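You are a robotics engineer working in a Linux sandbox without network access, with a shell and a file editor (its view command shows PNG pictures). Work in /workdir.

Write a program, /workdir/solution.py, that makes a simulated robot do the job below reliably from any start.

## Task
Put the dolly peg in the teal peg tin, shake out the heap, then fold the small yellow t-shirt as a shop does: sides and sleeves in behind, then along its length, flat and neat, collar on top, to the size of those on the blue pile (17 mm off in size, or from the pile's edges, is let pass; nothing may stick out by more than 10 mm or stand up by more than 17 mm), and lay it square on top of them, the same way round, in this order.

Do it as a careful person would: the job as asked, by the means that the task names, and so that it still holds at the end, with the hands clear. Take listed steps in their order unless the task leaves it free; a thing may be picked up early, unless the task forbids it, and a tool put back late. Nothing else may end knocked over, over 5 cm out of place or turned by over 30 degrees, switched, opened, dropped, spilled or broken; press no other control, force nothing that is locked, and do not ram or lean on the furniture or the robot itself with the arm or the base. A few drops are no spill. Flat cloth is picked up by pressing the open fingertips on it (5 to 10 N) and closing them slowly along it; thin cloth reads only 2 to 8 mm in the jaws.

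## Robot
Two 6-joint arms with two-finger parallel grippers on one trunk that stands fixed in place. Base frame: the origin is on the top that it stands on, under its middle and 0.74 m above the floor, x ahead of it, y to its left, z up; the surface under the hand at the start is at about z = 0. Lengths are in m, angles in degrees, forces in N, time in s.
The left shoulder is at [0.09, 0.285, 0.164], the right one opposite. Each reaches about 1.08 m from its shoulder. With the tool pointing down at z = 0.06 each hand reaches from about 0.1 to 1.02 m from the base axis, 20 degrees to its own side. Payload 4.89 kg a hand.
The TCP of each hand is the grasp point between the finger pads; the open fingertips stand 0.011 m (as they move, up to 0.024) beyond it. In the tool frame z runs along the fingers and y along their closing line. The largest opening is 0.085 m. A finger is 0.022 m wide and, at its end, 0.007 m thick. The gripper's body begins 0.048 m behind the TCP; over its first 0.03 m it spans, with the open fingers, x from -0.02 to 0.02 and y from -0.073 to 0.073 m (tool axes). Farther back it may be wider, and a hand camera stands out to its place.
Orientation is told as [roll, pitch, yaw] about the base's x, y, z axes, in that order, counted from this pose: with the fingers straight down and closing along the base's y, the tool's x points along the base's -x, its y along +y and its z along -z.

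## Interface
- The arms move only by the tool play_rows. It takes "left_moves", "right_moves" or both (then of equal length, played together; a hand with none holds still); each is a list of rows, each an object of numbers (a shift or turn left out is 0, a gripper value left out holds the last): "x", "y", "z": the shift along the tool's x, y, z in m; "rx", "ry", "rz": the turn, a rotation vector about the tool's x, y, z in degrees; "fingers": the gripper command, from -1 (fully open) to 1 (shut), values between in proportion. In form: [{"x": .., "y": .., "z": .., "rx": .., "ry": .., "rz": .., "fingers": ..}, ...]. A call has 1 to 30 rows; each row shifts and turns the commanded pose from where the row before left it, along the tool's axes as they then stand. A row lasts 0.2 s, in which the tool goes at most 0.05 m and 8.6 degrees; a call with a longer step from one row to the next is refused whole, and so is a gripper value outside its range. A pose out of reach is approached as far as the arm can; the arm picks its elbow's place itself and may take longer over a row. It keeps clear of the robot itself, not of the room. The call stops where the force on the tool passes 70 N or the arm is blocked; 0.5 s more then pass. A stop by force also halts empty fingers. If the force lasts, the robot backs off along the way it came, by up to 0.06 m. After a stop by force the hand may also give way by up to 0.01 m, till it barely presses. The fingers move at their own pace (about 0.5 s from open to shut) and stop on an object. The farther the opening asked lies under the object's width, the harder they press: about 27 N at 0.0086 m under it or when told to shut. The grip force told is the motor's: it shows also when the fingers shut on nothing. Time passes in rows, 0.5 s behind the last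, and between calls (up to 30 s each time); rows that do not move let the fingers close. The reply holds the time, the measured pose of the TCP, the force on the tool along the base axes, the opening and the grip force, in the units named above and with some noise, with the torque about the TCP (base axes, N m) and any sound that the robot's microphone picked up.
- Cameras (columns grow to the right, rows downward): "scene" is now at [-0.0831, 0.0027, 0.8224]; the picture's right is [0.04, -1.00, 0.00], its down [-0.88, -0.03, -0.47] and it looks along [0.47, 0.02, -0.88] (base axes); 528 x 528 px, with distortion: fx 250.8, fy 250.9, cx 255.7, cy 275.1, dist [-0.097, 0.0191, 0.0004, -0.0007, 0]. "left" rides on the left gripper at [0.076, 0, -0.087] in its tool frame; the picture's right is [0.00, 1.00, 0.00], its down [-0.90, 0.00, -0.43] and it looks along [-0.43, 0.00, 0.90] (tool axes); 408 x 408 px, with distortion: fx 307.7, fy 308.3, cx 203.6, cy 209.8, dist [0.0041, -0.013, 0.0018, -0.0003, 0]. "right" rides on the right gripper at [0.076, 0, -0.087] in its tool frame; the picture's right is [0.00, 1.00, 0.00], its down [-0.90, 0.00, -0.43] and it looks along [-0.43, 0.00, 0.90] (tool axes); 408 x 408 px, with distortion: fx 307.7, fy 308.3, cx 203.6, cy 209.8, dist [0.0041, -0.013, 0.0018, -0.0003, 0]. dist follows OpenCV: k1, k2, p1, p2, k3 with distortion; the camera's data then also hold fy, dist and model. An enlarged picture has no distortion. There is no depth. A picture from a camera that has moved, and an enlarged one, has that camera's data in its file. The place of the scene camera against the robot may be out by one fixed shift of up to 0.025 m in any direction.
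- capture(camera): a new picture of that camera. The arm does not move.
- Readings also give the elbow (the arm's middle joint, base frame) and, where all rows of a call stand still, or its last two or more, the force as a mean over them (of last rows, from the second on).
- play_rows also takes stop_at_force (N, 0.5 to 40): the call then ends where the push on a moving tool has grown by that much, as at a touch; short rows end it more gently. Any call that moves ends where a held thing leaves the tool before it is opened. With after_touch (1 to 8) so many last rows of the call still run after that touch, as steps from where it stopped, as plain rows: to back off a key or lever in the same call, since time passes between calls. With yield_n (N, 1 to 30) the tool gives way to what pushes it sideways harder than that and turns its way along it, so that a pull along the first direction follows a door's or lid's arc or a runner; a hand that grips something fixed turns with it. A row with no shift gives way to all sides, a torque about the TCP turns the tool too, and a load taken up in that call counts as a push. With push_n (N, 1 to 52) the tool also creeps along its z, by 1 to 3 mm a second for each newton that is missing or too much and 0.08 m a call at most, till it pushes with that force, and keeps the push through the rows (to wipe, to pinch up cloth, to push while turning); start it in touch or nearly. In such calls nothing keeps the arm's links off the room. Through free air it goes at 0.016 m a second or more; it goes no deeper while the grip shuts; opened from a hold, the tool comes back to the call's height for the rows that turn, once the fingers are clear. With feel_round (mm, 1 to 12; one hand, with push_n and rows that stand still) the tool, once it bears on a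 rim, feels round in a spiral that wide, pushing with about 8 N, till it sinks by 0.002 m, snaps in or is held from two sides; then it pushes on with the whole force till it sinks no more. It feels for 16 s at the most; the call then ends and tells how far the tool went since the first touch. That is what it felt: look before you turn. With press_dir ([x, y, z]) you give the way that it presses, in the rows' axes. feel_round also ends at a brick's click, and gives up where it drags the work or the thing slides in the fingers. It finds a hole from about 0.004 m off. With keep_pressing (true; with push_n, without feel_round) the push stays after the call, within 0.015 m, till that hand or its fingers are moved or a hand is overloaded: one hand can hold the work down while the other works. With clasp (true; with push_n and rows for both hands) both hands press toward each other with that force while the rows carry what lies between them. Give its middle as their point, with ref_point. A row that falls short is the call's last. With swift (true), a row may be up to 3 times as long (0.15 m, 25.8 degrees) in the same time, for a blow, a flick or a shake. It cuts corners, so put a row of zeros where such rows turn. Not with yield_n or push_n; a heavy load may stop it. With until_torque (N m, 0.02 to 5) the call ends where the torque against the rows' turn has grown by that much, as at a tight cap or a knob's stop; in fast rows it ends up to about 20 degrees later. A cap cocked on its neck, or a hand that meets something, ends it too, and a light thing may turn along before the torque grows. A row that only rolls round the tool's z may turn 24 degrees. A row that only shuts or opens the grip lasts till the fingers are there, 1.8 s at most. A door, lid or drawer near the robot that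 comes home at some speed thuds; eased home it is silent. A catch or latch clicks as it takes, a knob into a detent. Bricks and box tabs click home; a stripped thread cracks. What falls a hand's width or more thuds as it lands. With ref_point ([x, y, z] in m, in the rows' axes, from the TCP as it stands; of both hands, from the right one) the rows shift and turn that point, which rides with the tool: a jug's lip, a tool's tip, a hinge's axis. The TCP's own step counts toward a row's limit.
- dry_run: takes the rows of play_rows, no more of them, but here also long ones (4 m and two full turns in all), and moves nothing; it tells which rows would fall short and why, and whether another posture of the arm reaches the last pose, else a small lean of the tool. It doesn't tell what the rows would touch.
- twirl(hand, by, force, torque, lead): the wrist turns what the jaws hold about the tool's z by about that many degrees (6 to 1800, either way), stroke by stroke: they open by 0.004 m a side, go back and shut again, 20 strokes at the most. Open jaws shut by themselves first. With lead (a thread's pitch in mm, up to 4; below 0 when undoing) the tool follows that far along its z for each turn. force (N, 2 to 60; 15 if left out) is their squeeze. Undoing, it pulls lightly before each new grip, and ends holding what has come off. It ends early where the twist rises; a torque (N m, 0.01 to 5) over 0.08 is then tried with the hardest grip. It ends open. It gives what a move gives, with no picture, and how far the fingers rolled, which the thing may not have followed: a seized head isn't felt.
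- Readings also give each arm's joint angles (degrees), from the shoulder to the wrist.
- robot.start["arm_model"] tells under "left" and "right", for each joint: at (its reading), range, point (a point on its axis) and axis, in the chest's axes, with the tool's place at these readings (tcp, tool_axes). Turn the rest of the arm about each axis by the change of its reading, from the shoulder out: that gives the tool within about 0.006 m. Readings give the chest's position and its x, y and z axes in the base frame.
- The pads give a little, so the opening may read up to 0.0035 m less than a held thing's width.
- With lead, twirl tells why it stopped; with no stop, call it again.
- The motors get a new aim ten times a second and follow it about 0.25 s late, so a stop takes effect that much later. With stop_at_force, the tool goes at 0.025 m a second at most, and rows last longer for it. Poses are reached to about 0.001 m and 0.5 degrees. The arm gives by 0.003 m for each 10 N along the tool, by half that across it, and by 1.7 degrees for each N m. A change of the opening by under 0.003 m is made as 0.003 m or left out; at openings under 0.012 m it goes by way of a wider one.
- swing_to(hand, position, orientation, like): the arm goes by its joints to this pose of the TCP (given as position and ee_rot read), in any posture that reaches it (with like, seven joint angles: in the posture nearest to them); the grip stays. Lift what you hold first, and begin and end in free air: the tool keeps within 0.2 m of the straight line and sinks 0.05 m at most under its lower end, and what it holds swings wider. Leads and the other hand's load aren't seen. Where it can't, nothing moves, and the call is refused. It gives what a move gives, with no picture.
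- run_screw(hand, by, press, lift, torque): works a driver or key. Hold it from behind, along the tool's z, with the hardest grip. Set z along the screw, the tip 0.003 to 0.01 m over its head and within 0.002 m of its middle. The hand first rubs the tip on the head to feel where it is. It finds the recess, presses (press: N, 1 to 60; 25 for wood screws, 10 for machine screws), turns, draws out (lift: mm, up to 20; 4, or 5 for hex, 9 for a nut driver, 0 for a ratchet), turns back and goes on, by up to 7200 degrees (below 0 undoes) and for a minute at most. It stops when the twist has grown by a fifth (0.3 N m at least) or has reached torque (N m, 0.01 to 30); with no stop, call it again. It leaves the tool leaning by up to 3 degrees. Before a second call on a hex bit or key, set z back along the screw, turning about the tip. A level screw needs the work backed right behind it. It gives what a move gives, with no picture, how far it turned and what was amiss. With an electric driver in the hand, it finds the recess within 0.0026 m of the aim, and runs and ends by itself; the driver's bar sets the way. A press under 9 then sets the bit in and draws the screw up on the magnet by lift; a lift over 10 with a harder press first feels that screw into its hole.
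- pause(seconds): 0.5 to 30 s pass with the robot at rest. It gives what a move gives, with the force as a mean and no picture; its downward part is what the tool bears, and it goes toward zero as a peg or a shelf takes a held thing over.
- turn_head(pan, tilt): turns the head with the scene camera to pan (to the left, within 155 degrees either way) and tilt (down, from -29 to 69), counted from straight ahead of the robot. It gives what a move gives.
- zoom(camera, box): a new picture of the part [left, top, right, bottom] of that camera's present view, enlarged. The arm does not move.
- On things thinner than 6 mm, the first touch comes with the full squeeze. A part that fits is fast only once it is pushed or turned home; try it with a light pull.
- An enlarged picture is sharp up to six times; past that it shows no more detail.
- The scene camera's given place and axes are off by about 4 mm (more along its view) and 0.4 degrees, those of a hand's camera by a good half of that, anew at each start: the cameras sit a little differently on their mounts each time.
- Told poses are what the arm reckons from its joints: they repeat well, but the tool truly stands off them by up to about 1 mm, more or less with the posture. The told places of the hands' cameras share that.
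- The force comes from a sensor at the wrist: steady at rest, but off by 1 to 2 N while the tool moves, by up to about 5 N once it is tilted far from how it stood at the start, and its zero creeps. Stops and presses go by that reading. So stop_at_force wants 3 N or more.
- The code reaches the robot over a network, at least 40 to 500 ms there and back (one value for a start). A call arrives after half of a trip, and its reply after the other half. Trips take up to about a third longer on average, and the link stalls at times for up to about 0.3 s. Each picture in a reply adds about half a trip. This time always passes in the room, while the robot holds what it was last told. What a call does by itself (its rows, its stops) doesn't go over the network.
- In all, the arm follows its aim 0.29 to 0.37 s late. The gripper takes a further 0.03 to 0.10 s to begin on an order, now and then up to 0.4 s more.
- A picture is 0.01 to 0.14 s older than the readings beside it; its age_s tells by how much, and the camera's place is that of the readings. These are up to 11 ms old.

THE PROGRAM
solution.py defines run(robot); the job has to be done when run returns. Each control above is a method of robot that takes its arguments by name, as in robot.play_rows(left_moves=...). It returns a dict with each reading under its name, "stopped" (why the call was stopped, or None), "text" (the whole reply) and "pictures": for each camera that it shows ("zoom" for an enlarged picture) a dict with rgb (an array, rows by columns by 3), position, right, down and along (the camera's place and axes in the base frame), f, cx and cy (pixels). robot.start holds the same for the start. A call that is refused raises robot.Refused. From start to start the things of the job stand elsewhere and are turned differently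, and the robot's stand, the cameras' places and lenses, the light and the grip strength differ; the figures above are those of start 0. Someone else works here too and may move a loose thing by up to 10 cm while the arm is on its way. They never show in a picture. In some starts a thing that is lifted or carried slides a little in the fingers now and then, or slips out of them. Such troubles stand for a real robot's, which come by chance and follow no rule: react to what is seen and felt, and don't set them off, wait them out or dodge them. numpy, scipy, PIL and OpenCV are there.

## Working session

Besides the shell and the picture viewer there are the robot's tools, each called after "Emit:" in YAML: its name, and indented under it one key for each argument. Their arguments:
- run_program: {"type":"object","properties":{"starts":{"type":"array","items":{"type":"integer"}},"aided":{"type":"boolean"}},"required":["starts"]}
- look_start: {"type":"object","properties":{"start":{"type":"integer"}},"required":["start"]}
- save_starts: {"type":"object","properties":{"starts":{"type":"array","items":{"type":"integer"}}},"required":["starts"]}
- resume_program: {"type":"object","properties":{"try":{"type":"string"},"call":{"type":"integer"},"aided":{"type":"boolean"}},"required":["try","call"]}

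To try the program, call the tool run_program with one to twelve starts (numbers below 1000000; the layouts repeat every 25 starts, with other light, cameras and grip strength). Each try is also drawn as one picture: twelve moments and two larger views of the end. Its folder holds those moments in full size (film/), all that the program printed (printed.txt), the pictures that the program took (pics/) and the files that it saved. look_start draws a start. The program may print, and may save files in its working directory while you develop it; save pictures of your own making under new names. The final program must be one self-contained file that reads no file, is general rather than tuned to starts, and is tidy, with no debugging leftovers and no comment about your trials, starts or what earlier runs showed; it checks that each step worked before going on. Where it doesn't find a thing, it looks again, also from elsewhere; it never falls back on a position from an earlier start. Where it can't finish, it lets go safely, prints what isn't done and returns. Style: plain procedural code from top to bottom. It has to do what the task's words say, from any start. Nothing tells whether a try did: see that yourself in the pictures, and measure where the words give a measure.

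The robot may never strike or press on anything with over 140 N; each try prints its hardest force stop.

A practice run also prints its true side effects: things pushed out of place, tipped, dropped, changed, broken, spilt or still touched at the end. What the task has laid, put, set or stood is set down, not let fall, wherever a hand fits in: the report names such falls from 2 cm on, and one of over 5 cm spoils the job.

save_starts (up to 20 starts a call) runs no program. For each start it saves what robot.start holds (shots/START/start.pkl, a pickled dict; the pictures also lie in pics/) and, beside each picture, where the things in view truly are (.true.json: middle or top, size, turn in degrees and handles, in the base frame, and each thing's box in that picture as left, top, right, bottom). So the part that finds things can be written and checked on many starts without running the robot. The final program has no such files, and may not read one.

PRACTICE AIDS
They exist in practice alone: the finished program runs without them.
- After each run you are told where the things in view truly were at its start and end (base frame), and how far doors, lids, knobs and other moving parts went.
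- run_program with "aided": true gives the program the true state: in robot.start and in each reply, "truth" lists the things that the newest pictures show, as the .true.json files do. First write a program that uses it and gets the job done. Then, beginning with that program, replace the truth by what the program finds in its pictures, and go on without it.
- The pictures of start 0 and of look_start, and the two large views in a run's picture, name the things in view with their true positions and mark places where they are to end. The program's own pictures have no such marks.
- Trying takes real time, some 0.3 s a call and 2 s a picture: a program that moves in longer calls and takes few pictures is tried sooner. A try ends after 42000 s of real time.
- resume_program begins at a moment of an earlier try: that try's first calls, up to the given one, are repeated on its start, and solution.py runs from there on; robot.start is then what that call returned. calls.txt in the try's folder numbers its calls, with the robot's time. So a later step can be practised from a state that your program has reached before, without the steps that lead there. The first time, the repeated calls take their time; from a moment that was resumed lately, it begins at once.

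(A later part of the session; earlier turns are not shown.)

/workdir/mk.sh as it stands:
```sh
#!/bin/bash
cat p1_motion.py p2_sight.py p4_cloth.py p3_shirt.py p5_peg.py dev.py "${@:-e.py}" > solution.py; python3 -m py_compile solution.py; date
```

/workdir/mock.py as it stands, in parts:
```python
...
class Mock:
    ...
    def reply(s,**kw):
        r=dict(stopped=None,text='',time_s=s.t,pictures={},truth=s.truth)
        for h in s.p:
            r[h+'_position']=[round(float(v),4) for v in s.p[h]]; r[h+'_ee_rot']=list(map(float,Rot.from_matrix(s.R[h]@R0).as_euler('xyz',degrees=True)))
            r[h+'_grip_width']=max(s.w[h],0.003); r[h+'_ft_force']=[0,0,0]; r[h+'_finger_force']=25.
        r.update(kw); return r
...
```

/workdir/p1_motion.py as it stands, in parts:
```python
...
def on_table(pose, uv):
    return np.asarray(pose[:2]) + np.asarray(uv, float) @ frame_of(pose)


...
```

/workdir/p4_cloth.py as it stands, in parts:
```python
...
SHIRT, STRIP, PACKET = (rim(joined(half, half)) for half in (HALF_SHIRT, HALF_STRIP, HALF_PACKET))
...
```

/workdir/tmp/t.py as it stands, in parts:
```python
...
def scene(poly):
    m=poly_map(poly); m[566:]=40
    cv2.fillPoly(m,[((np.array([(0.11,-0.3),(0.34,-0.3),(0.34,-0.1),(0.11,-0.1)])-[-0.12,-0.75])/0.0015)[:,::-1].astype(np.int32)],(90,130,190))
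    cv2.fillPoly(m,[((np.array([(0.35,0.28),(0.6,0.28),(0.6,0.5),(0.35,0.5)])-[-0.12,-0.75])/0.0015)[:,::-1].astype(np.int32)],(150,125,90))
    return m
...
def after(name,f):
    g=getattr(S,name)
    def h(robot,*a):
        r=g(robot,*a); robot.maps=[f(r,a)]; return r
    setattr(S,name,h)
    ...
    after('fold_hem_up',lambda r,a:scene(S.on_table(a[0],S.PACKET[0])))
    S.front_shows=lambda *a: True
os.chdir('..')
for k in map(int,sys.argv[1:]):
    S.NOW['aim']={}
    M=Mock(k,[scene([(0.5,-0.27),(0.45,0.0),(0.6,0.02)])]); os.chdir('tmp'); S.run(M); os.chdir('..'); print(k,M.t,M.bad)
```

Emit:
run_program:
  starts: [0,2,4,19,9,11]
  aided: true

```text
start 0: the program ran to its end; ended at 50 s after 95 calls; force stops 0; side effects: none; picture: runs/024_start0/film.png
truly, at the start (base frame, m): dolly peg middle [0.024, -0.074, 0.008], turned 3.0 degrees; tin top [0.031, -0.22, 0.004], turned -91.0 degrees; small yellow t-shirt middle [0.165, 0.209, 0.033], its own corners (two of the hem, then the upper outer ends) [[0.097, 0.209, 0.001], [0.156, 0.211, 0.001], [0.199, 0.11, 0.001], [0.11, 0.287, 0.001]], the middle of its top edge [0.254, 0.203, 0.008], 19% lying open; ironing basket middle [0.435, 0.408, 0.023], turned -1.0 degrees; folded blue t-shirt middle [0.211, -0.188, 0.031], turned -87.0 degrees; folded blue t-shirt middle [0.222, -0.183, 0.01], turned -90.0 degrees
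truly, at the end (base frame, m): dolly peg middle [0.029, -0.223, 0.012], turned 89.0 degrees; tin top [0.031, -0.22, 0.004], turned -91.0 degrees; small yellow t-shirt middle [0.165, 0.209, 0.033], its own corners (two of the hem, then the upper outer ends) [[0.097, 0.209, 0.001], [0.156, 0.211, 0.001], [0.199, 0.11, 0.001], [0.11, 0.287, 0.001]], the middle of its top edge [0.254, 0.203, 0.008], 19% lying open; folded blue t-shirt middle [0.211, -0.188, 0.031], turned -87.0 degrees; ironing basket middle [0.435, 0.408, 0.023], turned -1.0 degrees; folded blue t-shirt middle [0.222, -0.183, 0.01], turned -90.0 degrees; teal peg tin middle [0.031, -0.22, 0.02], turned -91.0 degrees

start 2: the program ran to its end; ended at 56 s after 72 calls; force stops 0; side effects: none; picture: runs/024_start2/film.png
truly, at the start (base frame, m): dolly peg middle [0.031, -0.093, 0.008], turned -26.0 degrees; tin top [0.007, -0.216, 0.004], turned -88.0 degrees; small yellow t-shirt middle [0.155, 0.191, 0.033], its own corners (two of the hem, then the upper outer ends) [[0.223, 0.191, 0.001], [0.164, 0.189, 0.001], [0.121, 0.29, 0.001], [0.21, 0.113, 0.001]], the middle of its top edge [0.066, 0.197, 0.008], 19% lying open; ironing basket middle [0.484, 0.385, 0.023], turned -13.0 degrees; folded blue t-shirt middle [0.216, -0.197, 0.031], turned -93.0 degrees; folded blue t-shirt middle [0.226, -0.196, 0.01], turned -95.0 degrees
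truly, at the end (base frame, m): dolly peg middle [0.007, -0.217, 0.012], turned 91.0 degrees; tin top [0.007, -0.216, 0.004], turned -88.0 degrees; small yellow t-shirt middle [0.155, 0.191, 0.033], its own corners (two of the hem, then the upper outer ends) [[0.223, 0.191, 0.001], [0.164, 0.189, 0.001], [0.121, 0.29, 0.001], [0.21, 0.113, 0.001]], the middle of its top edge [0.066, 0.197, 0.008], 19% lying open; folded blue t-shirt middle [0.216, -0.197, 0.031], turned -93.0 degrees; ironing basket middle [0.484, 0.385, 0.023], turned -13.0 degrees; folded blue t-shirt middle [0.226, -0.196, 0.01], turned -95.0 degrees; teal peg tin middle [0.007, -0.216, 0.02], turned -88.0 degrees

start 4: the program ran to its end; ended at 52 s after 86 calls; force stops 0; side effects: none; picture: runs/024_start4/film.png
truly, at the start (base frame, m): dolly peg middle [0.031, -0.103, 0.008], turned -40.0 degrees; tin top [0.012, -0.235, 0.004], turned -90.0 degrees; small yellow t-shirt middle [0.165, 0.209, 0.033], its own corners (two of the hem, then the upper outer ends) [[0.097, 0.209, 0.001], [0.156, 0.211, 0.001], [0.199, 0.11, 0.001], [0.11, 0.287, 0.001]], the middle of its top edge [0.254, 0.203, 0.008], 19% lying open; ironing basket middle [0.464, 0.404, 0.023], turned 2.0 degrees
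truly, at the end (base frame, m): dolly peg middle [0.011, -0.239, 0.012], turned 90.0 degrees; tin top [0.012, -0.235, 0.004], turned -90.0 degrees; small yellow t-shirt middle [0.165, 0.209, 0.033], its own corners (two of the hem, then the upper outer ends) [[0.097, 0.209, 0.001], [0.156, 0.211, 0.001], [0.199, 0.11, 0.001], [0.11, 0.287, 0.001]], the middle of its top edge [0.254, 0.203, 0.008], 19% lying open; ironing basket middle [0.464, 0.404, 0.023], turned 2.0 degrees; folded blue t-shirt middle [0.219, -0.237, 0.031], turned -95.0 degrees; folded blue t-shirt middle [0.229, -0.239, 0.01], turned -97.0 degrees; teal peg tin middle [0.012, -0.235, 0.02], turned -90.0 degrees

start 19: the program ran to its end; ended at 60 s after 67 calls; force stops 0; side effects: none; picture: runs/024_start19/film.png
truly, at the start (base frame, m): dolly peg middle [0.025, -0.089, 0.008], turned -4.0 degrees; tin top [0.023, -0.229, 0.004], turned -85.0 degrees; small yellow t-shirt middle [0.165, 0.209, 0.033], its own corners (two of the hem, then the upper outer ends) [[0.097, 0.209, 0.001], [0.156, 0.211, 0.001], [0.199, 0.11, 0.001], [0.11, 0.287, 0.001]], the middle of its top edge [0.254, 0.203, 0.008], 19% lying open; ironing basket middle [0.456, 0.385, 0.023], turned -1.0 degrees
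truly, at the end (base frame, m): dolly peg middle [0.023, -0.231, 0.012], turned 95.0 degrees; tin top [0.023, -0.229, 0.004], turned -85.0 degrees; small yellow t-shirt middle [0.165, 0.209, 0.033], its own corners (two of the hem, then the upper outer ends) [[0.097, 0.209, 0.001], [0.156, 0.211, 0.001], [0.199, 0.11, 0.001], [0.11, 0.287, 0.001]], the middle of its top edge [0.254, 0.203, 0.008], 19% lying open; ironing basket middle [0.456, 0.385, 0.023], turned -1.0 degrees; folded blue t-shirt middle [0.223, -0.245, 0.031], turned -91.0 degrees; folded blue t-shirt middle [0.233, -0.242, 0.01], turned -93.0 degrees; teal peg tin middle [0.023, -0.229, 0.02], turned -85.0 degrees

start 9: the program ran to its end; ended at 62 s after 71 calls; force stops 0; side effects: none; picture: runs/024_start9/film.png
truly, at the start (base frame, m): dolly peg middle [0.018, -0.101, 0.008], turned -33.0 degrees; tin top [0.006, -0.23, 0.004], turned -81.0 degrees; small yellow t-shirt middle [0.165, 0.209, 0.033], its own corners (two of the hem, then the upper outer ends) [[0.097, 0.209, 0.001], [0.156, 0.211, 0.001], [0.199, 0.11, 0.001], [0.11, 0.287, 0.001]], the middle of its top edge [0.254, 0.203, 0.008], 19% lying open; ironing basket middle [0.475, 0.408, 0.023], turned -9.0 degrees; folded blue t-shirt middle [0.222, -0.18, 0.031], turned -86.0 degrees; folded blue t-shirt middle [0.234, -0.174, 0.01], turned -89.0 degrees
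truly, at the end (base frame, m): dolly peg middle [0.007, -0.236, 0.012], turned 98.0 degrees; tin top [0.006, -0.23, 0.004], turned -81.0 degrees; small yellow t-shirt middle [0.165, 0.209, 0.033], its own corners (two of the hem, then the upper outer ends) [[0.097, 0.209, 0.001], [0.156, 0.211, 0.001], [0.199, 0.11, 0.001], [0.11, 0.287, 0.001]], the middle of its top edge [0.254, 0.203, 0.008], 19% lying open; folded blue t-shirt middle [0.222, -0.18, 0.031], turned -86.0 degrees; ironing basket middle [0.475, 0.408, 0.023], turned -9.0 degrees; folded blue t-shirt middle [0.234, -0.174, 0.01], turned -89.0 degrees; teal peg tin middle [0.006, -0.23, 0.02], turned -81.0 degrees

start 11: the program ran to its end; ended at 53 s after 75 calls; force stops 0; side effects: none; picture: runs/024_start11/film.png
truly, at the start (base frame, m): dolly peg middle [0.028, -0.091, 0.008], turned -29.0 degrees; tin top [0.032, -0.237, 0.004], turned -86.0 degrees; small yellow t-shirt middle [0.155, 0.191, 0.033], its own corners (two of the hem, then the upper outer ends) [[0.223, 0.191, 0.001], [0.164, 0.189, 0.001], [0.121, 0.29, 0.001], [0.21, 0.113, 0.001]], the middle of its top edge [0.066, 0.197, 0.008], 19% lying open; ironing basket middle [0.522, 0.419, 0.023], turned -8.0 degrees; folded blue t-shirt middle [0.223, -0.207, 0.031], turned -80.0 degrees; folded blue t-shirt middle [0.234, -0.195, 0.01], turned -83.0 degrees
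truly, at the end (base frame, m): dolly peg middle [0.027, -0.242, 0.012], turned 94.0 degrees; tin top [0.032, -0.237, 0.004], turned -86.0 degrees; small yellow t-shirt middle [0.155, 0.191, 0.033], its own corners (two of the hem, then the upper outer ends) [[0.223, 0.191, 0.001], [0.164, 0.189, 0.001], [0.121, 0.29, 0.001], [0.21, 0.113, 0.001]], the middle of its top edge [0.066, 0.197, 0.008], 19% lying open; folded blue t-shirt middle [0.223, -0.207, 0.031], turned -80.0 degrees; ironing basket middle [0.522, 0.419, 0.023], turned -8.0 degrees; folded blue t-shirt middle [0.234, -0.195, 0.01], turned -83.0 degrees; teal peg tin middle [0.032, -0.237, 0.02], turned -86.0 degrees
```

```bash
cd /workdir && for k in 0 4 19 11; do echo == $k; grep -E '^RES' runs/024_start$k/log.txt | sed 's/\.0\b//g; s/  */ /g' | cut -c4-90 | paste -sd'|' | fold -w 400; done; grep -h -E 'RES (pile|heap)|^PILE' runs/024_start*/log.txt | cut -c1-130; for k in 2 19 9; do echo == $k; sed -n '/PLAN/,$p' runs/024_start$k/log.txt | grep -E 'TROUBLE|slide|PLAN|stopped' | cut -c1-200; done; grep places runs/024_start0/log.txt | sed 's/np.float64//g' | cut -c1-250 | head -6
```

```text
== 0
 pile [ 0.324 -0.182 2.106] [-0.0016 0.0018] -0.8938375847174598| heap [0.165 0.21 ] [0.165, 0.209, 0.033]| high False| first [ 0.46 0.23 100. ] -1 ok after 1 [[281, -0, -0], [101, -0, -0]]| second [ 0.32 0.21 135. ] ok after 1 [[315, 4, 4], [135, 4, 4]]| hem ok after 1 [[225, -10, 2], [45, -2, 10]]| pile ok after 1 [[224, -1, -17], [44, 3, -13]]| second [ 0.27 0.2 145. ] ok after 1 [[325, 4, 5], 
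[145, 4, 5]]| hem ok after 4 [[236, -15, -7], [55, -8, 3]]| pile ok after 1 [[234, 2, -17], [54, 5, -12]]| first [ 0.4 0.25 110. ] 1 ok after 1 [[289, -0, -0], [109, -0, -0]]| second [ 0.3 0.18 135. ] ok after 1 [[315, -4, -4], [135, -4, -4]]| hem ok after 1 [[225, -10, 2], [45, -2, 10]]| pile ok after 1 [[224, -1, -17], [44, 3, -13]]| second [ 0.31 0.2 125. ] ok after 1 [[305, -5, -4], [125, -5, 
-4]]| hem ok after 1 [[215, -10, 3], [35, 0, 10]]| pile ok after 1 [[214, -4, -17], [34, 1, -13]]| first [ 0.52 -0.18 -70. ] -1 ok after 1 [[291, -0, -0], [111, -0, -0]]| second [ 0.31 -0.21 -125. ] ok after 1 [[235, -5, 4], [55, -5, 4]]| hem ok after 1 [[325, 0, -10], [145, -10, -3]]| pile ok after 1 [[324, 17, 2], [144, 12, 5]]| second [ 0.3 -0.18 -135. ] ok after 1 [[225, -4, 4], [45, -4, 4]]| 
hem ok after 1 [[315, -2, -10], [135, -10, -2]]| pile ok after 1 [[314, 17, -1], [134, 13, 3]]| first [ 0.52 -0.15 -90. ] 1 ok after 1 [[269, -0, -0], [89, -0, -0]]| second [ 0.31 -0.21 -125. ] ok after 1 [[235, 5, -4], [55, 5, -4]]| hem ok after 1 [[325, 0, -10], [145, -10, -3]]| pile ok after 1 [[324, 17, 2], [144, 12, 5]]| second [ 0.3 -0.18 -135. ] ok after 1 [[225, 4, -4], [45, 4, -4]]| hem o
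k after 1 [[315, -2, -10], [135, -10, -2]]| pile ok after 1 [[314, 17, -1], [134, 13, 3]]
== 4
 pile [ 0.329 -0.245 -5.493] [-0.0036 0.003 ] -0.4934890175977671| heap [0.162 0.207] [0.165, 0.209, 0.033]| high False| first [ 0.46 0.22 100. ] -1 ok after 1 [[281, -0, -0], [101, -0, -0]]| second [ 0.31 0.2 135. ] ok after 1 [[315, 4, 4], [135, 4, 4]]| hem ok after 1 [[225, -10, 2], [45, -2, 10]]| pile ok after 4 [[222, -13, -28], [43, -9, -24]]| second [ 0.27 0.17 145. ] ok after 1 [[325, 4, 5
], [145, 4, 5]]| hem ok after 1 [[235, -10, -0], [55, -3, 10]]| pile ok after 4 [[232, -8, -30], [53, -5, -25]]| first [ 0.4 0.21 110. ] 1 ok after 1 [[289, -0, -0], [109, -0, -0]]| second [ 0.29 0.18 135. ] ok after 1 [[315, -4, -4], [135, -4, -4]]| hem ok after 1 [[225, -10, 2], [45, -2, 10]]| pile ok after 4 [[222, -13, -28], [43, -9, -24]]| second [ 0.31 0.2 125. ] ok after 1 [[305, -5, -4], [
125, -5, -4]]| hem ok after 1 [[215, -10, 3], [35, 0, 10]]| pile ok after 7 [[211, -25, -29], [32, -20, -26]]| first [ 0.45 -0.16 -90. ] -1 ok after 1 [[271, -0, -0], [91, -0, -0]]| second [ 0.31 -0.21 -125. ] ok after 1 [[235, -5, 4], [55, -5, 4]]| hem ok after 1 [[325, 0, -10], [145, -10, -3]]| pile ok after 4 [[322, 30, -8], [143, 25, -5]]| second [ 0.3 -0.18 -135. ] ok after 1 [[225, -4, 4], [
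45, -4, 4]]| hem ok after 1 [[315, -2, -10], [135, -10, -2]]| pile ok after 4 [[312, 28, -13], [133, 24, -9]]| first [ 0.49 -0.17 -90. ] 1 ok after 1 [[269, -0, -0], [89, -0, -0]]| second [ 0.31 -0.21 -125. ] ok after 1 [[235, 5, -4], [55, 5, -4]]| hem ok after 1 [[325, 0, -10], [145, -10, -3]]| pile ok after 4 [[322, 30, -8], [143, 25, -5]]| second [ 0.3 -0.18 -135. ] ok after 1 [[225, 4, -4], [4
5, 4, -4]]| hem ok after 1 [[315, -2, -10], [135, -10, -2]]| pile ok after 4 [[312, 28, -13], [133, 24, -9]]
== 19
 pile [ 0.339 -0.245 -0.819] [0.0017 0.0016] 0.18082386060962108| heap [0.165 0.207] [0.165, 0.209, 0.033]| high False| first [ 0.46 0.23 100. ] -1 ok after 1 [[281, -0, -0], [101, -0, -0]]| second [ 0.28 0.18 145. ] ok after 1 [[325, 4, 5], [145, 4, 5]]| hem ok after 1 [[235, -10, -0], [55, -3, 10]]| pile ok after 2 [[232, -8, -30], [53, -5, -25]]| second [ 0.31 0.19 135. ] ok after 1 [[315, 4, 4
], [135, 4, 4]]| hem ok after 1 [[225, -10, 2], [45, -2, 10]]| pile ok after 2 [[222, -13, -28], [43, -9, -24]]| first [ 0.4 0.22 110. ] 1 ok after 1 [[289, -0, -0], [109, -0, -0]]| second [ 0.29 0.17 135. ] ok after 1 [[315, -4, -4], [135, -4, -4]]| hem ok after 1 [[225, -10, 2], [45, -2, 10]]| pile ok after 2 [[222, -13, -28], [43, -9, -24]]| second [ 0.31 0.2 125. ] ok after 1 [[305, -5, -4], [
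125, -5, -4]]| hem ok after 1 [[215, -10, 3], [35, 0, 10]]| pile ok after 3 [[211, -24, -29], [33, -7, -18]]| first [ 0.46 -0.17 -90. ] -1 ok after 1 [[271, -0, -0], [91, -0, -0]]| second [ 0.31 -0.21 -125. ] ok after 1 [[235, -5, 4], [55, -5, 4]]| hem ok after 1 [[325, 0, -10], [145, -10, -3]]| pile ok after 2 [[322, 30, -8], [143, 25, -5]]| second [ 0.3 -0.18 -135. ] ok after 1 [[225, -4, 4], [4
5, -4, 4]]| hem ok after 1 [[315, -2, -10], [135, -10, -2]]| pile ok after 2 [[312, 28, -13], [133, 24, -9]]| first [ 0.51 -0.19 -90. ] 1 ok after 1 [[269, -0, -0], [89, -0, -0]]| second [ 0.31 -0.21 -125. ] ok after 1 [[235, 5, -4], [55, 5, -4]]| hem ok after 1 [[325, 0, -10], [145, -10, -3]]| pile ok after 2 [[322, 30, -8], [143, 25, -5]]| second [ 0.3 -0.18 -135. ] ok after 1 [[225, 4, -4], [45
, 4, -4]]| hem ok after 1 [[315, -2, -10], [135, -10, -2]]| pile ok after 2 [[312, 28, -13], [133, 24, -9]]
== 11
 pile [ 0.334 -0.189 9.693] [-0.0014 -0.0016] -0.3066930616218997| heap [0.159 0.184] [0.155, 0.191, 0.033]| high False| first [ 0.47 0.21 100. ] -1 ok after 1 [[281, -0, -0], [101, -0, -0]]| second [ 0.31 0.2 135. ] ok after 1 [[315, 4, 4], [135, 4, 4]]| hem ok after 1 [[225, -10, 2], [45, -2, 10]]| pile ok after 2 [[223, -7, -23], [44, -3, -18]]| second [ 0.28 0.19 145. ] ok after 1 [[325, 4, 5]
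, [145, 4, 5]]| hem ok after 1 [[235, -10, -0], [55, -3, 10]]| pile ok after 2 [[233, -3, -23], [54, 0, -19]]| first [ 0.41 0.24 110. ] 1 ok after 1 [[289, -0, -0], [109, -0, -0]]| second [ 0.3 0.18 135. ] ok after 1 [[315, -4, -4], [135, -4, -4]]| hem ok after 1 [[225, -10, 2], [45, -2, 10]]| pile ok after 2 [[223, -7, -23], [44, -3, -18]]| second [ 0.31 0.2 125. ] ok after 1 [[305, -5, -4], [125
, -5, -4]]| hem ok after 1 [[215, -10, 3], [35, 0, 10]]| pile ok after 2 [[213, -11, -21], [34, -6, -18]]| first [ 0.45 -0.15 -100. ] -1 ok after 1 [[261, -0, -0], [81, -0, -0]]| second [ 0.31 -0.21 -125. ] ok after 1 [[235, -5, 4], [55, -5, 4]]| hem ok after 1 [[325, 0, -10], [145, -10, -3]]| pile ok after 2 [[323, 23, -3], [144, 19, 0]]| second [ 0.3 -0.18 -135. ] ok after 1 [[225, -4, 4], [45, 
-4, 4]]| hem ok after 1 [[315, -2, -10], [135, -10, -2]]| pile ok after 2 [[313, 23, -7], [134, 18, -3]]| first [ 0.47 -0.16 -100. ] 1 ok after 1 [[259, -0, -0], [79, -0, -0]]| second [ 0.31 -0.21 -125. ] ok after 1 [[235, 5, -4], [55, 5, -4]]| hem ok after 1 [[325, 0, -10], [145, -10, -3]]| pile ok after 2 [[323, 23, -3], [144, 19, 0]]| second [ 0.3 -0.18 -135. ] ok after 1 [[225, 4, -4], [45, 4,
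 -4]]| hem ok after 1 [[315, -2, -10], [135, -10, -2]]| pile ok after 2 [[313, 23, -7], [134, 18, -3]]
PILE [ 0.3227 -0.1827  2.1787] [ 0.0024  0.0014 -0.145 ] 0.7578422071603904 0.7497498289769913
RES pile [ 0.324 -0.182  2.106] [-0.0016  0.0018] -0.8938375847174598
RES heap [0.165 0.21 ] [0.165, 0.209, 0.033]
PILE [ 0.336  -0.1901  9.7177] [-0.003   0.0017 -0.0487] 0.8081094115696951 0.8098363382087485
RES pile [ 0.334 -0.189  9.693] [-0.0014 -0.0016] -0.3066930616218997
RES heap [0.159 0.184] [0.155, 0.191, 0.033]
PILE [ 3.394000e-01 -2.458000e-01  3.590767e+02] [-0.0006  0.0016  0.2083] 0.8164081043448363 0.8241896394094547
RES pile [ 0.339 -0.245 -0.819] [0.0017 0.0016] 0.18082386060962108
RES heap [0.165 0.207] [0.165, 0.209, 0.033]
PILE [ 0.329  -0.2051 -2.9705] [ 0.0022  0.004  -0.5248] 0.7154493004003741 0.7096257122447184
RES pile [ 0.33  -0.203 -3.233] [-0.0003  0.0004] -0.23288891104783715
RES heap [0.155 0.186] [0.155, 0.191, 0.033]
PILE [ 3.2620e-01 -2.4360e-01  3.5426e+02] [ 0.0064 -0.0027  0.4931] 0.7294750162357966 0.7402215429668486
RES pile [ 0.329 -0.245 -5.493] [-0.0036  0.003 ] -0.4934890175977671
RES heap [0.162 0.207] [0.165, 0.209, 0.033]
PILE [ 0.3343 -0.172   3.1227] [ 0.0034 -0.0047  0.1433] 0.7493266086283391 0.7432871984636622
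RES pile [ 0.336 -0.174  3.194] [-0.0003 -0.0007] -0.8056777513710358
RES heap [0.15  0.222] [0.165, 0.209, 0.033]
== 2
PLAN 22 0.012 [0.043, -0.099, 0.005, -25.463, -19.863, 9.459, 0.036] [0.007, -0.206, 0.009, 91.71, 0.656, -21.99, 0.0]
slide 0.002 [ 7.000e-03 -2.050e-01  9.171e+01]
  t=49.6 r [0.0059, -0.1954, 0.0307] [0, 22, 92] w=0.0161 F=[0.9, 0.0, 1.3] stopped in row 2 (right hand): the force on the tool changed by as much as was asked; the commanded pose now lies on the row
== 19
PLAN 22 0.012 [0.036, -0.089, 0.007, -2.951, -21.215, 11.355, 0.036] [0.022, -0.22, 0.009, 94.736, 1.816, -21.925, 0.0]
  t=42.7 r [0.0464, -0.0946, 0.0287] [11, 22, -1] w=0.0364 F=[0.0, 0.1, 2.0] stopped in row 1 (right hand): the force on the tool changed by as much as was asked; the commanded pose now lies on the ro
slide 0.003 [ 2.1000e-02 -2.2000e-01  9.4736e+01]
  t=53.8 r [0.0211, -0.2083, 0.0329] [0, 22, 94] w=0.0160 F=[-0.3, 0.2, 0.0] stopped in row 2 (right hand): the force on the tool changed by as much as was asked; the commanded pose now lies on the ro
== 9
PLAN 22 0.012 [0.029, -0.113, 0.007, -34.854, -23.723, 4.033, 0.036] [0.006, -0.225, 0.009, 98.104, 3.101, -21.78, 0.0]
  t=43.6 r [0.0378, -0.1146, 0.0289] [-11, 22, -37] w=0.0360 F=[-0.5, 0.9, 2.0] stopped in row 1 (right hand): the force on the tool changed by as much as was asked; the commanded pose now lies on the
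slide 0.005 [ 6.0000e-03 -2.2500e-01  9.8104e+01]
  t=55.7 r [0.0039, -0.2118, 0.0316] [0, 22, 98] w=0.0161 F=[0.9, -0.4, 0.3] stopped in row 2 (right hand): the force on the tool changed by as much as was asked; the commanded pose now lies on the ro
places [((0.038), [0.52, 0.21, 90.0]), ((0.041), [0.46, 0.23, 100.0]), ((0.01), [0.56, 0.21, 80.0]), ((0.023), [0.42, 0.2, 110.0]), ((-0.001), [0.58, 0.27, 70.0]), ((0.006), [0.37, 0.19, 120.0]), ((0.006), [0.6, 0.26, 60.0]), ((-0.002), [0.32, 0.19, 
places [((0.022), [0.32, 0.21, 135.0]), ((0.019), [0.27, 0.2, 145.0]), ((0.011), [0.36, 0.23, 125.0]), ((0.003), [0.4, 0.23, 115.0]), ((0.0), [0.43, 0.24, 105.0])]
places [((0.022), [0.32, 0.21, 135.0]), ((0.019), [0.27, 0.2, 145.0]), ((0.011), [0.36, 0.23, 125.0]), ((0.003), [0.4, 0.23, 115.0]), ((0.0), [0.43, 0.24, 105.0])]
places [((0.01), [0.49, 0.24, 90.0]), ((0.025), [0.44, 0.26, 100.0]), ((-0.004), [0.51, 0.21, 80.0]), ((0.034), [0.4, 0.25, 110.0]), ((-0.007), [0.54, 0.28, 70.0]), ((0.026), [0.35, 0.21, 120.0]), ((-0.001), [0.57, 0.27, 60.0]), ((0.011), [0.31, 0.2,
places [((0.023), [0.3, 0.18, 135.0]), ((0.013), [0.27, 0.15, 145.0]), ((0.019), [0.31, 0.2, 125.0]), ((0.016), [0.34, 0.22, 115.0]), ((0.014), [0.36, 0.23, 105.0])]
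places [((0.023), [0.3, 0.18, 135.0]), ((0.013), [0.27, 0.15, 145.0]), ((0.019), [0.31, 0.2, 125.0]), ((0.016), [0.34, 0.22, 115.0]), ((0.014), [0.36, 0.23, 105.0])]
```

```bash
cd /workdir && grep -B1 'RES high' runs/024_start{0,4}/log.txt | cut -c1-250; grep -h -A3 '== spread' runs/021_start3/log.txt | head -5 | cut -c1-200
```

```text
runs/024_start0/log.txt-   dry: right hand would fall short: row 3, 4 (row 3: the arm would meet the other arm; short by 0.112 m and 16.0 degrees; another posture of the arm reaches the last pose)
runs/024_start0/log.txt:RES high False
--
runs/024_start4/log.txt-   dry: right hand would fall short: row 3, 4 (row 3: the arm would meet the other arm; short by 0.112 m and 16.0 degrees; another posture of the arm reaches the last pose)
runs/024_start4/log.txt:RES high False
== spread [ 0.60299999 -0.045     ]
  t=34.9 l [0.4198, 0.4793, 0.2731] [0, 0, 0] w=0.0853 F=[0.2, -0.1, 0.2] r [0.599, -0.0626, 0.0312] [0, 0, 77] w=0.0400 F=[0.2, -0.3, 0.2] 
  t=40.0 r [0.5995, -0.0623, 0.0249] [0, 0, 77] w=0.0036 F=[-1.6, 1.2, 10.8] 
  t=46.2 r [0.5087, -0.5008, 0.0681] [0, 0, 90] w=0.0031 F=[-0.7, 0.0, -0.1] 
--
```

```bash
cd /workdir && ./mk.sh && python3 - <<'EOF'
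s=open('tmp/t.py').read()
s=s.replace("    S.front_shows=lambda *a: True","    S.front_shows=lambda *a: True\n    S.put_peg_away=lambda r:None\n    S.find_pile=lambda r:np.array([0.33,-0.22,2.])\n    after('lay_on_pile',lambda r,a:scene(S.on_table(a[2],S.PACKET[0])))")
open('tmp/t.py','w').write(s)
m=open('mock.py').read().replace("max(s.w[h],0.003)","max(s.w[h],0.005)")
open('mock.py','w').write(m)
EOF
timeout 500 python3 tmp/t.py 0 | grep -v ARMS | head -30; grep -E '^==|FAIL|TROUBLE|Error|SEEN|splay|Trace' tmp/log.txt | cut -c1-120 | head -40
```

```text
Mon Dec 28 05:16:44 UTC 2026
FAILED late
0 342.1999999999993 4
```

```bash
cd /workdir && grep -E '^==|FAIL|TROUBLE|Error|SEEN|splay|Trace|^FIT' log.txt | cut -c1-160 | head -40
```

```text
== hoist
FIT [0.524, -0.26, 221.404] score 0.24 area 0.0208 0 {'neck': 0.17, 'hem': 0.0, 'shoulder': 0.93, 'sleeve': 0.83, 'flank': 0.03}
== spread [0.59549999 0.0195    ]
FIT [0.629, -0.227, 316.583] score 0.64 area 0.0896 -1 {'neck': 0.97, 'hem': 0.09, 'shoulder': 0.97, 'sleeve': 0.91, 'flank': 0.96}
== open -1
FIT [0.528, -0.185, 270.036] score 0.81 area 0.1304 1 {'neck': 0.97, 'hem': 0.98, 'shoulder': 0.98, 'sleeve': 0.97, 'flank': 0.98}
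SEEN open score 0.81 off [-0.  0.] 0.0
== first 1
SEEN once score 0.74 off [ 0.001 -0.002] -0.1
== second
splay 0 heel 0
SEEN strip score 0.74 off [ 0.001 -0.004] -0.0
== hem
splay 6 heel 0
== pile [ 0.33 -0.22  2.  ] [{'name': 'folded blue t-shirt', 'centre': [0.211, -0.188, 0.031], 'size': [0.189, 0.229, 0.021], 'yaw': -87.0, 'tilt': 0, 'foot_top
SEEN packet score 0.65 off [ 0.002 -0.004] -0.2
splay 3 heel 10
SEEN end score 0.29 off [-0.012 -0.015] -0.1
SEEN endpat score 0.29 off [-0.012 -0.015] -0.1
== hoist
TROUBLE the shirt is nowhere to be seen
== hoist
TROUBLE the shirt is nowhere to be seen
== hoist
TROUBLE the shirt is nowhere to be seen
== hoist
TROUBLE the shirt is nowhere to be seen
== hoist
TROUBLE the shirt is nowhere to be seen
== hoist
TROUBLE the shirt is nowhere to be seen
== hoist
TROUBLE the shirt is nowhere to be seen
== hoist
TROUBLE the shirt is nowhere to be seen
== hoist
TROUBLE the shirt is nowhere to be seen
== hoist
TROUBLE the shirt is nowhere to be seen
== hoist
```

Emit:
run_program:
  starts: [12,13,14,15,16,17,18,19,20,21,22,23]
  aided: true

```text
start 12: the program ran to its end; ended at 338 s after 151 calls; force stops 0; side effects: ws tee is still touched; picture: runs/025_start12/film.png
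truly, at the start (base frame, m): dolly peg middle [0.022, -0.1, 0.008], turned -19.0 degrees; tin top [0.024, -0.24, 0.004], turned -99.0 degrees; small yellow t-shirt middle [0.165, 0.209, 0.033], its own corners (two of the hem, then the upper outer ends) [[0.097, 0.209, 0.001], [0.156, 0.211, 0.001], [0.199, 0.11, 0.001], [0.11, 0.287, 0.001]], the middle of its top edge [0.254, 0.203, 0.008], 19% lying open; ironing basket middle [0.437, 0.431, 0.023], turned 3.0 degrees
truly, at the end (base frame, m): dolly peg middle [0.023, -0.24, 0.012], turned 81.0 degrees; tin top [0.024, -0.24, 0.004], turned -99.0 degrees; small yellow t-shirt middle [0.504, -0.019, 0.011], its own corners (two of the hem, then the upper outer ends) [[0.484, -0.231, 0.002], [0.605, -0.189, 0.002], [0.49, 0.072, 0.011], [0.599, 0.038, 0.024]], the middle of its top edge [0.405, 0.159, 0.018], 56% lying open; folded blue t-shirt middle [0.206, -0.232, 0.01], turned -91.0 degrees; folded blue t-shirt middle [0.176, -0.251, 0.031], turned -101.0 degrees; ironing basket middle [0.437, 0.431, 0.023], turned 3.0 degrees; teal peg tin middle [0.024, -0.24, 0.02], turned -99.0 degrees
FAILED the hands cannot reach all the way to the pile
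FAILED late

start 13: the program ran to its end; ended at 355 s after 134 calls; force stops 0; side effects: ws tee is still touched; picture: runs/025_start13/film.png
truly, at the start (base frame, m): dolly peg middle [0.016, -0.105, 0.008], turned -27.0 degrees; tin top [0.005, -0.233, 0.004], turned -85.0 degrees; small yellow t-shirt middle [0.155, 0.191, 0.033], its own corners (two of the hem, then the upper outer ends) [[0.223, 0.191, 0.001], [0.164, 0.189, 0.001], [0.121, 0.29, 0.001], [0.21, 0.113, 0.001]], the middle of its top edge [0.066, 0.197, 0.008], 19% lying open; ironing basket middle [0.459, 0.384, 0.023], turned -34.0 degrees
truly, at the end (base frame, m): dolly peg middle [0.005, -0.24, 0.012], turned 94.0 degrees; tin top [0.005, -0.233, 0.004], turned -85.0 degrees; small yellow t-shirt middle [0.499, -0.067, 0.007], its own corners (two of the hem, then the upper outer ends) [[0.5, -0.027, 0.002], [0.395, 0.183, 0.007], [0.664, 0.072, 0.004], [0.436, -0.272, 0.022]], the middle of its top edge [0.621, -0.18, 0.002], 62% lying open; ironing basket middle [0.459, 0.384, 0.023], turned -34.0 degrees; folded blue t-shirt middle [0.232, -0.175, 0.01], turned -93.0 degrees; folded blue t-shirt middle [0.222, -0.178, 0.031], turned -90.0 degrees; teal peg tin middle [0.005, -0.233, 0.02], turned -85.0 degrees
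FAILED late

start 14: the program ran to its end; ended at 351 s after 136 calls; force stops 1, the hardest at 70 N; side effects: none; picture: runs/025_start14/film.png
truly, at the start (base frame, m): dolly peg middle [0.025, -0.089, 0.008], turned -4.0 degrees; tin top [0.012, -0.235, 0.004], turned -85.0 degrees; small yellow t-shirt middle [0.165, 0.209, 0.033], its own corners (two of the hem, then the upper outer ends) [[0.097, 0.209, 0.001], [0.156, 0.211, 0.001], [0.199, 0.11, 0.001], [0.11, 0.287, 0.001]], the middle of its top edge [0.254, 0.203, 0.008], 19% lying open; ironing basket middle [0.51, 0.394, 0.023], turned 0.0 degrees
truly, at the end (base frame, m): dolly peg middle [0.012, -0.236, 0.012], turned 94.0 degrees; tin top [0.012, -0.235, 0.004], turned -85.0 degrees; small yellow t-shirt middle [0.465, 0.019, 0.005], its own corners (two of the hem, then the upper outer ends) [[0.571, 0.265, 0.002], [0.28, 0.207, 0.015], [0.41, -0.11, 0.001], [0.708, -0.035, 0.007]], the middle of its top edge [0.492, -0.17, 0.004], 87% lying open; folded blue t-shirt middle [0.212, -0.163, 0.01], turned -85.0 degrees; folded blue t-shirt middle [0.192, -0.169, 0.031], turned -84.0 degrees; ironing basket middle [0.51, 0.394, 0.023], turned 0.0 degrees; teal peg tin middle [0.012, -0.235, 0.02], turned -85.0 degrees
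FAILED late

start 15: the program ran to its end; ended at 300 s after 136 calls; force stops 0; side effects: none; picture: runs/025_start15/film.png
truly, at the start (base frame, m): dolly peg middle [0.024, -0.11, 0.008], turned -22.0 degrees; tin top [0.021, -0.227, 0.004], turned -99.0 degrees; small yellow t-shirt middle [0.155, 0.191, 0.033], its own corners (two of the hem, then the upper outer ends) [[0.223, 0.191, 0.001], [0.164, 0.189, 0.001], [0.121, 0.29, 0.001], [0.21, 0.113, 0.001]], the middle of its top edge [0.066, 0.197, 0.008], 19% lying open; ironing basket middle [0.525, 0.413, 0.023], turned 0.0 degrees; folded blue t-shirt middle [0.222, -0.232, 0.031], turned -89.0 degrees; folded blue t-shirt middle [0.232, -0.228, 0.01], turned -92.0 degrees
truly, at the end (base frame, m): dolly peg middle [0.018, -0.232, 0.012], turned 81.0 degrees; tin top [0.021, -0.227, 0.004], turned -99.0 degrees; small yellow t-shirt middle [0.217, -0.241, 0.051], its own corners (two of the hem, then the upper outer ends) [[0.331, -0.215, 0.035], [0.275, -0.3, 0.043], [0.259, -0.215, 0.051], [0.228, -0.246, 0.049]], the middle of its top edge [0.253, -0.282, 0.072], 26% lying open; ironing basket middle [0.525, 0.413, 0.023], turned 0.0 degrees; folded blue t-shirt middle [0.205, -0.273, 0.031], turned -111.0 degrees; folded blue t-shirt middle [0.209, -0.274, 0.01], turned -104.0 degrees; teal peg tin middle [0.021, -0.227, 0.02], turned -99.0 degrees

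start 16: the program ran to its end; ended at 343 s after 136 calls; force stops 1, the hardest at 70 N; side effects: none; picture: runs/025_start16/film.png
truly, at the start (base frame, m): dolly peg middle [0.008, -0.106, 0.008], turned -11.0 degrees; tin top [0.011, -0.215, 0.004], turned -85.0 degrees; small yellow t-shirt middle [0.165, 0.209, 0.033], its own corners (two of the hem, then the upper outer ends) [[0.097, 0.209, 0.001], [0.156, 0.211, 0.001], [0.199, 0.11, 0.001], [0.11, 0.287, 0.001]], the middle of its top edge [0.254, 0.203, 0.008], 19% lying open; ironing basket middle [0.435, 0.413, 0.023], turned -2.0 degrees
truly, at the end (base frame, m): dolly peg middle [0.009, -0.217, 0.012], turned 94.0 degrees; tin top [0.011, -0.215, 0.004], turned -85.0 degrees; small yellow t-shirt middle [0.461, -0.027, 0.004], its own corners (two of the hem, then the upper outer ends) [[0.572, 0.208, 0.002], [0.262, 0.18, 0.008], [0.408, -0.136, 0.014], [0.715, -0.098, 0.008]], the middle of its top edge [0.483, -0.223, 0.002], 88% lying open; folded blue t-shirt middle [0.189, -0.175, 0.01], turned -92.0 degrees; folded blue t-shirt middle [0.167, -0.175, 0.031], turned -90.0 degrees; ironing basket middle [0.435, 0.413, 0.023], turned -2.0 degrees; teal peg tin middle [0.011, -0.215, 0.02], turned -85.0 degrees
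FAILED late

start 17: the program ran to its end; ended at 400 s after 140 calls; force stops 1, the hardest at 70 N; side effects: ws tee is still touched; picture: runs/025_start17/film.png
truly, at the start (base frame, m): dolly peg middle [0.023, -0.085, 0.008], turned -23.0 degrees; tin top [0.015, -0.209, 0.004], turned -90.0 degrees; small yellow t-shirt middle [0.155, 0.191, 0.033], its own corners (two of the hem, then the upper outer ends) [[0.223, 0.191, 0.001], [0.164, 0.189, 0.001], [0.121, 0.29, 0.001], [0.21, 0.113, 0.001]], the middle of its top edge [0.066, 0.197, 0.008], 19% lying open; ironing basket middle [0.48, 0.371, 0.023], turned -14.0 degrees
truly, at the end (base frame, m): dolly peg middle [0.014, -0.208, 0.012], turned 89.0 degrees; tin top [0.015, -0.209, 0.004], turned -90.0 degrees; small yellow t-shirt middle [0.486, -0.102, 0.006], its own corners (two of the hem, then the upper outer ends) [[0.549, -0.124, 0.015], [0.399, -0.278, 0.034], [0.679, -0.219, 0.009], [0.366, 0.116, 0.004]], the middle of its top edge [0.603, 0.026, 0.002], 66% lying open; ironing basket middle [0.48, 0.371, 0.023], turned -14.0 degrees; folded blue t-shirt middle [0.232, -0.185, 0.031], turned -84.0 degrees; folded blue t-shirt middle [0.227, -0.19, 0.01], turned -88.0 degrees; teal peg tin middle [0.015, -0.209, 0.02], turned -90.0 degrees
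FAILED late

start 18: the program ran to its end; ended at 356 s after 127 calls; force stops 0; side effects: ws tee is still touched; picture: runs/025_start18/film.png
truly, at the start (base frame, m): dolly peg middle [0.008, -0.1, 0.008], turned -5.0 degrees; tin top [0.015, -0.228, 0.004], turned -87.0 degrees; small yellow t-shirt middle [0.155, 0.191, 0.033], its own corners (two of the hem, then the upper outer ends) [[0.223, 0.191, 0.001], [0.164, 0.189, 0.001], [0.121, 0.29, 0.001], [0.21, 0.113, 0.001]], the middle of its top edge [0.066, 0.197, 0.008], 19% lying open; ironing basket middle [0.486, 0.405, 0.023], turned 8.0 degrees
truly, at the end (base frame, m): dolly peg middle [0.016, -0.231, 0.012], turned 92.0 degrees; tin top [0.015, -0.228, 0.004], turned -87.0 degrees; small yellow t-shirt middle [0.507, -0.074, 0.007], its own corners (two of the hem, then the upper outer ends) [[0.601, -0.033, 0.012], [0.424, 0.182, 0.009], [0.663, 0.045, 0.001], [0.426, -0.286, 0.039]], the middle of its top edge [0.611, -0.2, 0.007], 57% lying open; folded blue t-shirt middle [0.236, -0.24, 0.01], turned -88.0 degrees; folded blue t-shirt middle [0.224, -0.247, 0.031], turned -86.0 degrees; ironing basket middle [0.486, 0.405, 0.023], turned 8.0 degrees; teal peg tin middle [0.015, -0.228, 0.02], turned -87.0 degrees
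FAILED late

start 19: the program ran to its end; ended at 334 s after 124 calls; force stops 0; side effects: none; picture: runs/025_start19/film.png
truly, at the start (base frame, m): dolly peg middle [0.025, -0.089, 0.008], turned -4.0 degrees; tin top [0.023, -0.229, 0.004], turned -85.0 degrees; small yellow t-shirt middle [0.165, 0.209, 0.033], its own corners (two of the hem, then the upper outer ends) [[0.097, 0.209, 0.001], [0.156, 0.211, 0.001], [0.199, 0.11, 0.001], [0.11, 0.287, 0.001]], the middle of its top edge [0.254, 0.203, 0.008], 19% lying open; ironing basket middle [0.456, 0.385, 0.023], turned -1.0 degrees
truly, at the end (base frame, m): dolly peg middle [0.023, -0.231, 0.012], turned 95.0 degrees; tin top [0.023, -0.229, 0.004], turned -85.0 degrees; small yellow t-shirt middle [0.467, 0.001, 0.004], its own corners (two of the hem, then the upper outer ends) [[0.63, 0.202, 0.002], [0.339, 0.24, 0.012], [0.393, -0.101, 0.01], [0.685, -0.138, 0.004]], the middle of its top edge [0.428, -0.189, 0.002], 86% lying open; folded blue t-shirt middle [0.223, -0.245, 0.031], turned -91.0 degrees; folded blue t-shirt middle [0.233, -0.242, 0.01], turned -93.0 degrees; ironing basket middle [0.456, 0.385, 0.023], turned -1.0 degrees; teal peg tin middle [0.023, -0.229, 0.02], turned -85.0 degrees
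FAILED late

start 20: the program ran to its end; ended at 338 s after 143 calls; force stops 2, the hardest at 76 N; side effects: ws pile is still touched; picture: runs/025_start20/film.png
truly, at the start (base frame, m): dolly peg middle [0.038, -0.11, 0.008], turned -4.0 degrees; tin top [0.014, -0.246, 0.004], turned -92.0 degrees; small yellow t-shirt middle [0.165, 0.209, 0.033], its own corners (two of the hem, then the upper outer ends) [[0.097, 0.209, 0.001], [0.156, 0.211, 0.001], [0.199, 0.11, 0.001], [0.11, 0.287, 0.001]], the middle of its top edge [0.254, 0.203, 0.008], 19% lying open; ironing basket middle [0.482, 0.402, 0.023], turned 12.0 degrees; folded blue t-shirt middle [0.225, -0.197, 0.031], turned -89.0 degrees; folded blue t-shirt middle [0.235, -0.193, 0.01], turned -91.0 degrees
truly, at the end (base frame, m): dolly peg middle [0.015, -0.249, 0.012], turned 88.0 degrees; tin top [0.014, -0.246, 0.004], turned -91.0 degrees; small yellow t-shirt middle [0.459, -0.006, 0.005], its own corners (two of the hem, then the upper outer ends) [[0.553, 0.226, 0.002], [0.281, 0.188, 0.013], [0.431, -0.125, 0.008], [0.685, -0.05, 0.001]], the middle of its top edge [0.483, -0.198, 0.002], 86% lying open; folded blue t-shirt middle [0.193, -0.176, 0.01], turned -91.0 degrees; folded blue t-shirt middle [0.167, -0.174, 0.031], turned -93.0 degrees; ironing basket middle [0.482, 0.402, 0.023], turned 12.0 degrees; teal peg tin middle [0.014, -0.246, 0.02], turned -91.0 degrees
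FAILED late

start 21: the program ran to its end; ended at 339 s after 132 calls; force stops 1, the hardest at 77 N; side effects: ws pile was pushed out of place; picture: runs/025_start21/film.png
truly, at the start (base frame, m): dolly peg middle [0.014, -0.107, 0.008], turned 0.0 degrees; tin top [0.008, -0.238, 0.004], turned -99.0 degrees; small yellow t-shirt middle [0.165, 0.209, 0.033], its own corners (two of the hem, then the upper outer ends) [[0.097, 0.209, 0.001], [0.156, 0.211, 0.001], [0.199, 0.11, 0.001], [0.11, 0.287, 0.001]], the middle of its top edge [0.254, 0.203, 0.008], 19% lying open; ironing basket middle [0.505, 0.38, 0.023], turned 15.0 degrees; folded blue t-shirt middle [0.216, -0.201, 0.031], turned -90.0 degrees; folded blue t-shirt middle [0.226, -0.198, 0.01], turned -93.0 degrees
truly, at the end (base frame, m): dolly peg middle [0.003, -0.242, 0.012], turned 83.0 degrees; tin top [0.003, -0.238, 0.004], turned -96.0 degrees; small yellow t-shirt middle [0.443, -0.022, 0.005], its own corners (two of the hem, then the upper outer ends) [[0.524, 0.22, 0.002], [0.263, 0.168, 0.002], [0.406, -0.126, 0.014], [0.673, -0.077, 0.001]], the middle of its top edge [0.464, -0.213, 0.002], 83% lying open; folded blue t-shirt middle [0.175, -0.187, 0.01], turned -94.0 degrees; folded blue t-shirt middle [0.16, -0.181, 0.031], turned -97.0 degrees; teal peg tin middle [0.003, -0.238, 0.02], turned -96.0 degrees; ironing basket middle [0.505, 0.38, 0.023], turned 15.0 degrees
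FAILED late

start 22: the program ran to its end; ended at 438 s after 202 calls; force stops 1, the hardest at 70 N; side effects: ws pile is still touched; ws tee is still touched; picture: runs/025_start22/film.png
truly, at the start (base frame, m): dolly peg middle [0.005, -0.084, 0.008], turned -13.0 degrees; tin top [0.016, -0.212, 0.004], turned -78.0 degrees; small yellow t-shirt middle [0.165, 0.209, 0.033], its own corners (two of the hem, then the upper outer ends) [[0.097, 0.209, 0.001], [0.156, 0.211, 0.001], [0.199, 0.11, 0.001], [0.11, 0.287, 0.001]], the middle of its top edge [0.254, 0.203, 0.008], 19% lying open; ironing basket middle [0.521, 0.396, 0.023], turned 0.0 degrees
truly, at the end (base frame, m): dolly peg middle [0.012, -0.21, 0.012], turned 103.0 degrees; tin top [0.017, -0.212, 0.004], turned -79.0 degrees; small yellow t-shirt middle [0.378, -0.107, 0.012], its own corners (two of the hem, then the upper outer ends) [[0.28, -0.119, 0.018], [0.334, -0.179, 0.024], [0.306, -0.112, 0.009], [0.386, -0.148, 0.015]], the middle of its top edge [0.331, -0.186, 0.026], 27% lying open; folded blue t-shirt middle [0.235, -0.263, 0.01], turned -90.0 degrees; folded blue t-shirt middle [0.231, -0.266, 0.03], turned -95.0 degrees; teal peg tin middle [0.017, -0.212, 0.02], turned -79.0 degrees
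FAILED the fingers do not get hold of the cloth

start 23: the program ran to its end; ended at 348 s after 133 calls; force stops 1, the hardest at 70 N; side effects: none; picture: runs/025_start23/film.png
truly, at the start (base frame, m): dolly peg middle [0.012, -0.092, 0.008], turned -21.0 degrees; tin top [0.024, -0.239, 0.004], turned -100.0 degrees; small yellow t-shirt middle [0.165, 0.209, 0.033], its own corners (two of the hem, then the upper outer ends) [[0.097, 0.209, 0.001], [0.156, 0.211, 0.001], [0.199, 0.11, 0.001], [0.11, 0.287, 0.001]], the middle of its top edge [0.254, 0.203, 0.008], 19% lying open; ironing basket middle [0.492, 0.384, 0.023], turned 6.0 degrees
truly, at the end (base frame, m): dolly peg middle [0.025, -0.244, 0.012], turned 80.0 degrees; tin top [0.024, -0.239, 0.004], turned -100.0 degrees; small yellow t-shirt middle [0.455, -0.004, 0.004], its own corners (two of the hem, then the upper outer ends) [[0.519, 0.264, 0.004], [0.236, 0.151, 0.003], [0.431, -0.133, 0.001], [0.699, -0.009, 0.008]], the middle of its top edge [0.522, -0.188, 0.002], 88% lying open; folded blue t-shirt middle [0.201, -0.197, 0.01], turned -94.0 degrees; folded blue t-shirt middle [0.186, -0.198, 0.031], turned -92.0 degrees; teal peg tin middle [0.024, -0.239, 0.02], turned -100.0 degrees; ironing basket middle [0.492, 0.384, 0.023], turned 6.0 degrees
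FAILED late
```

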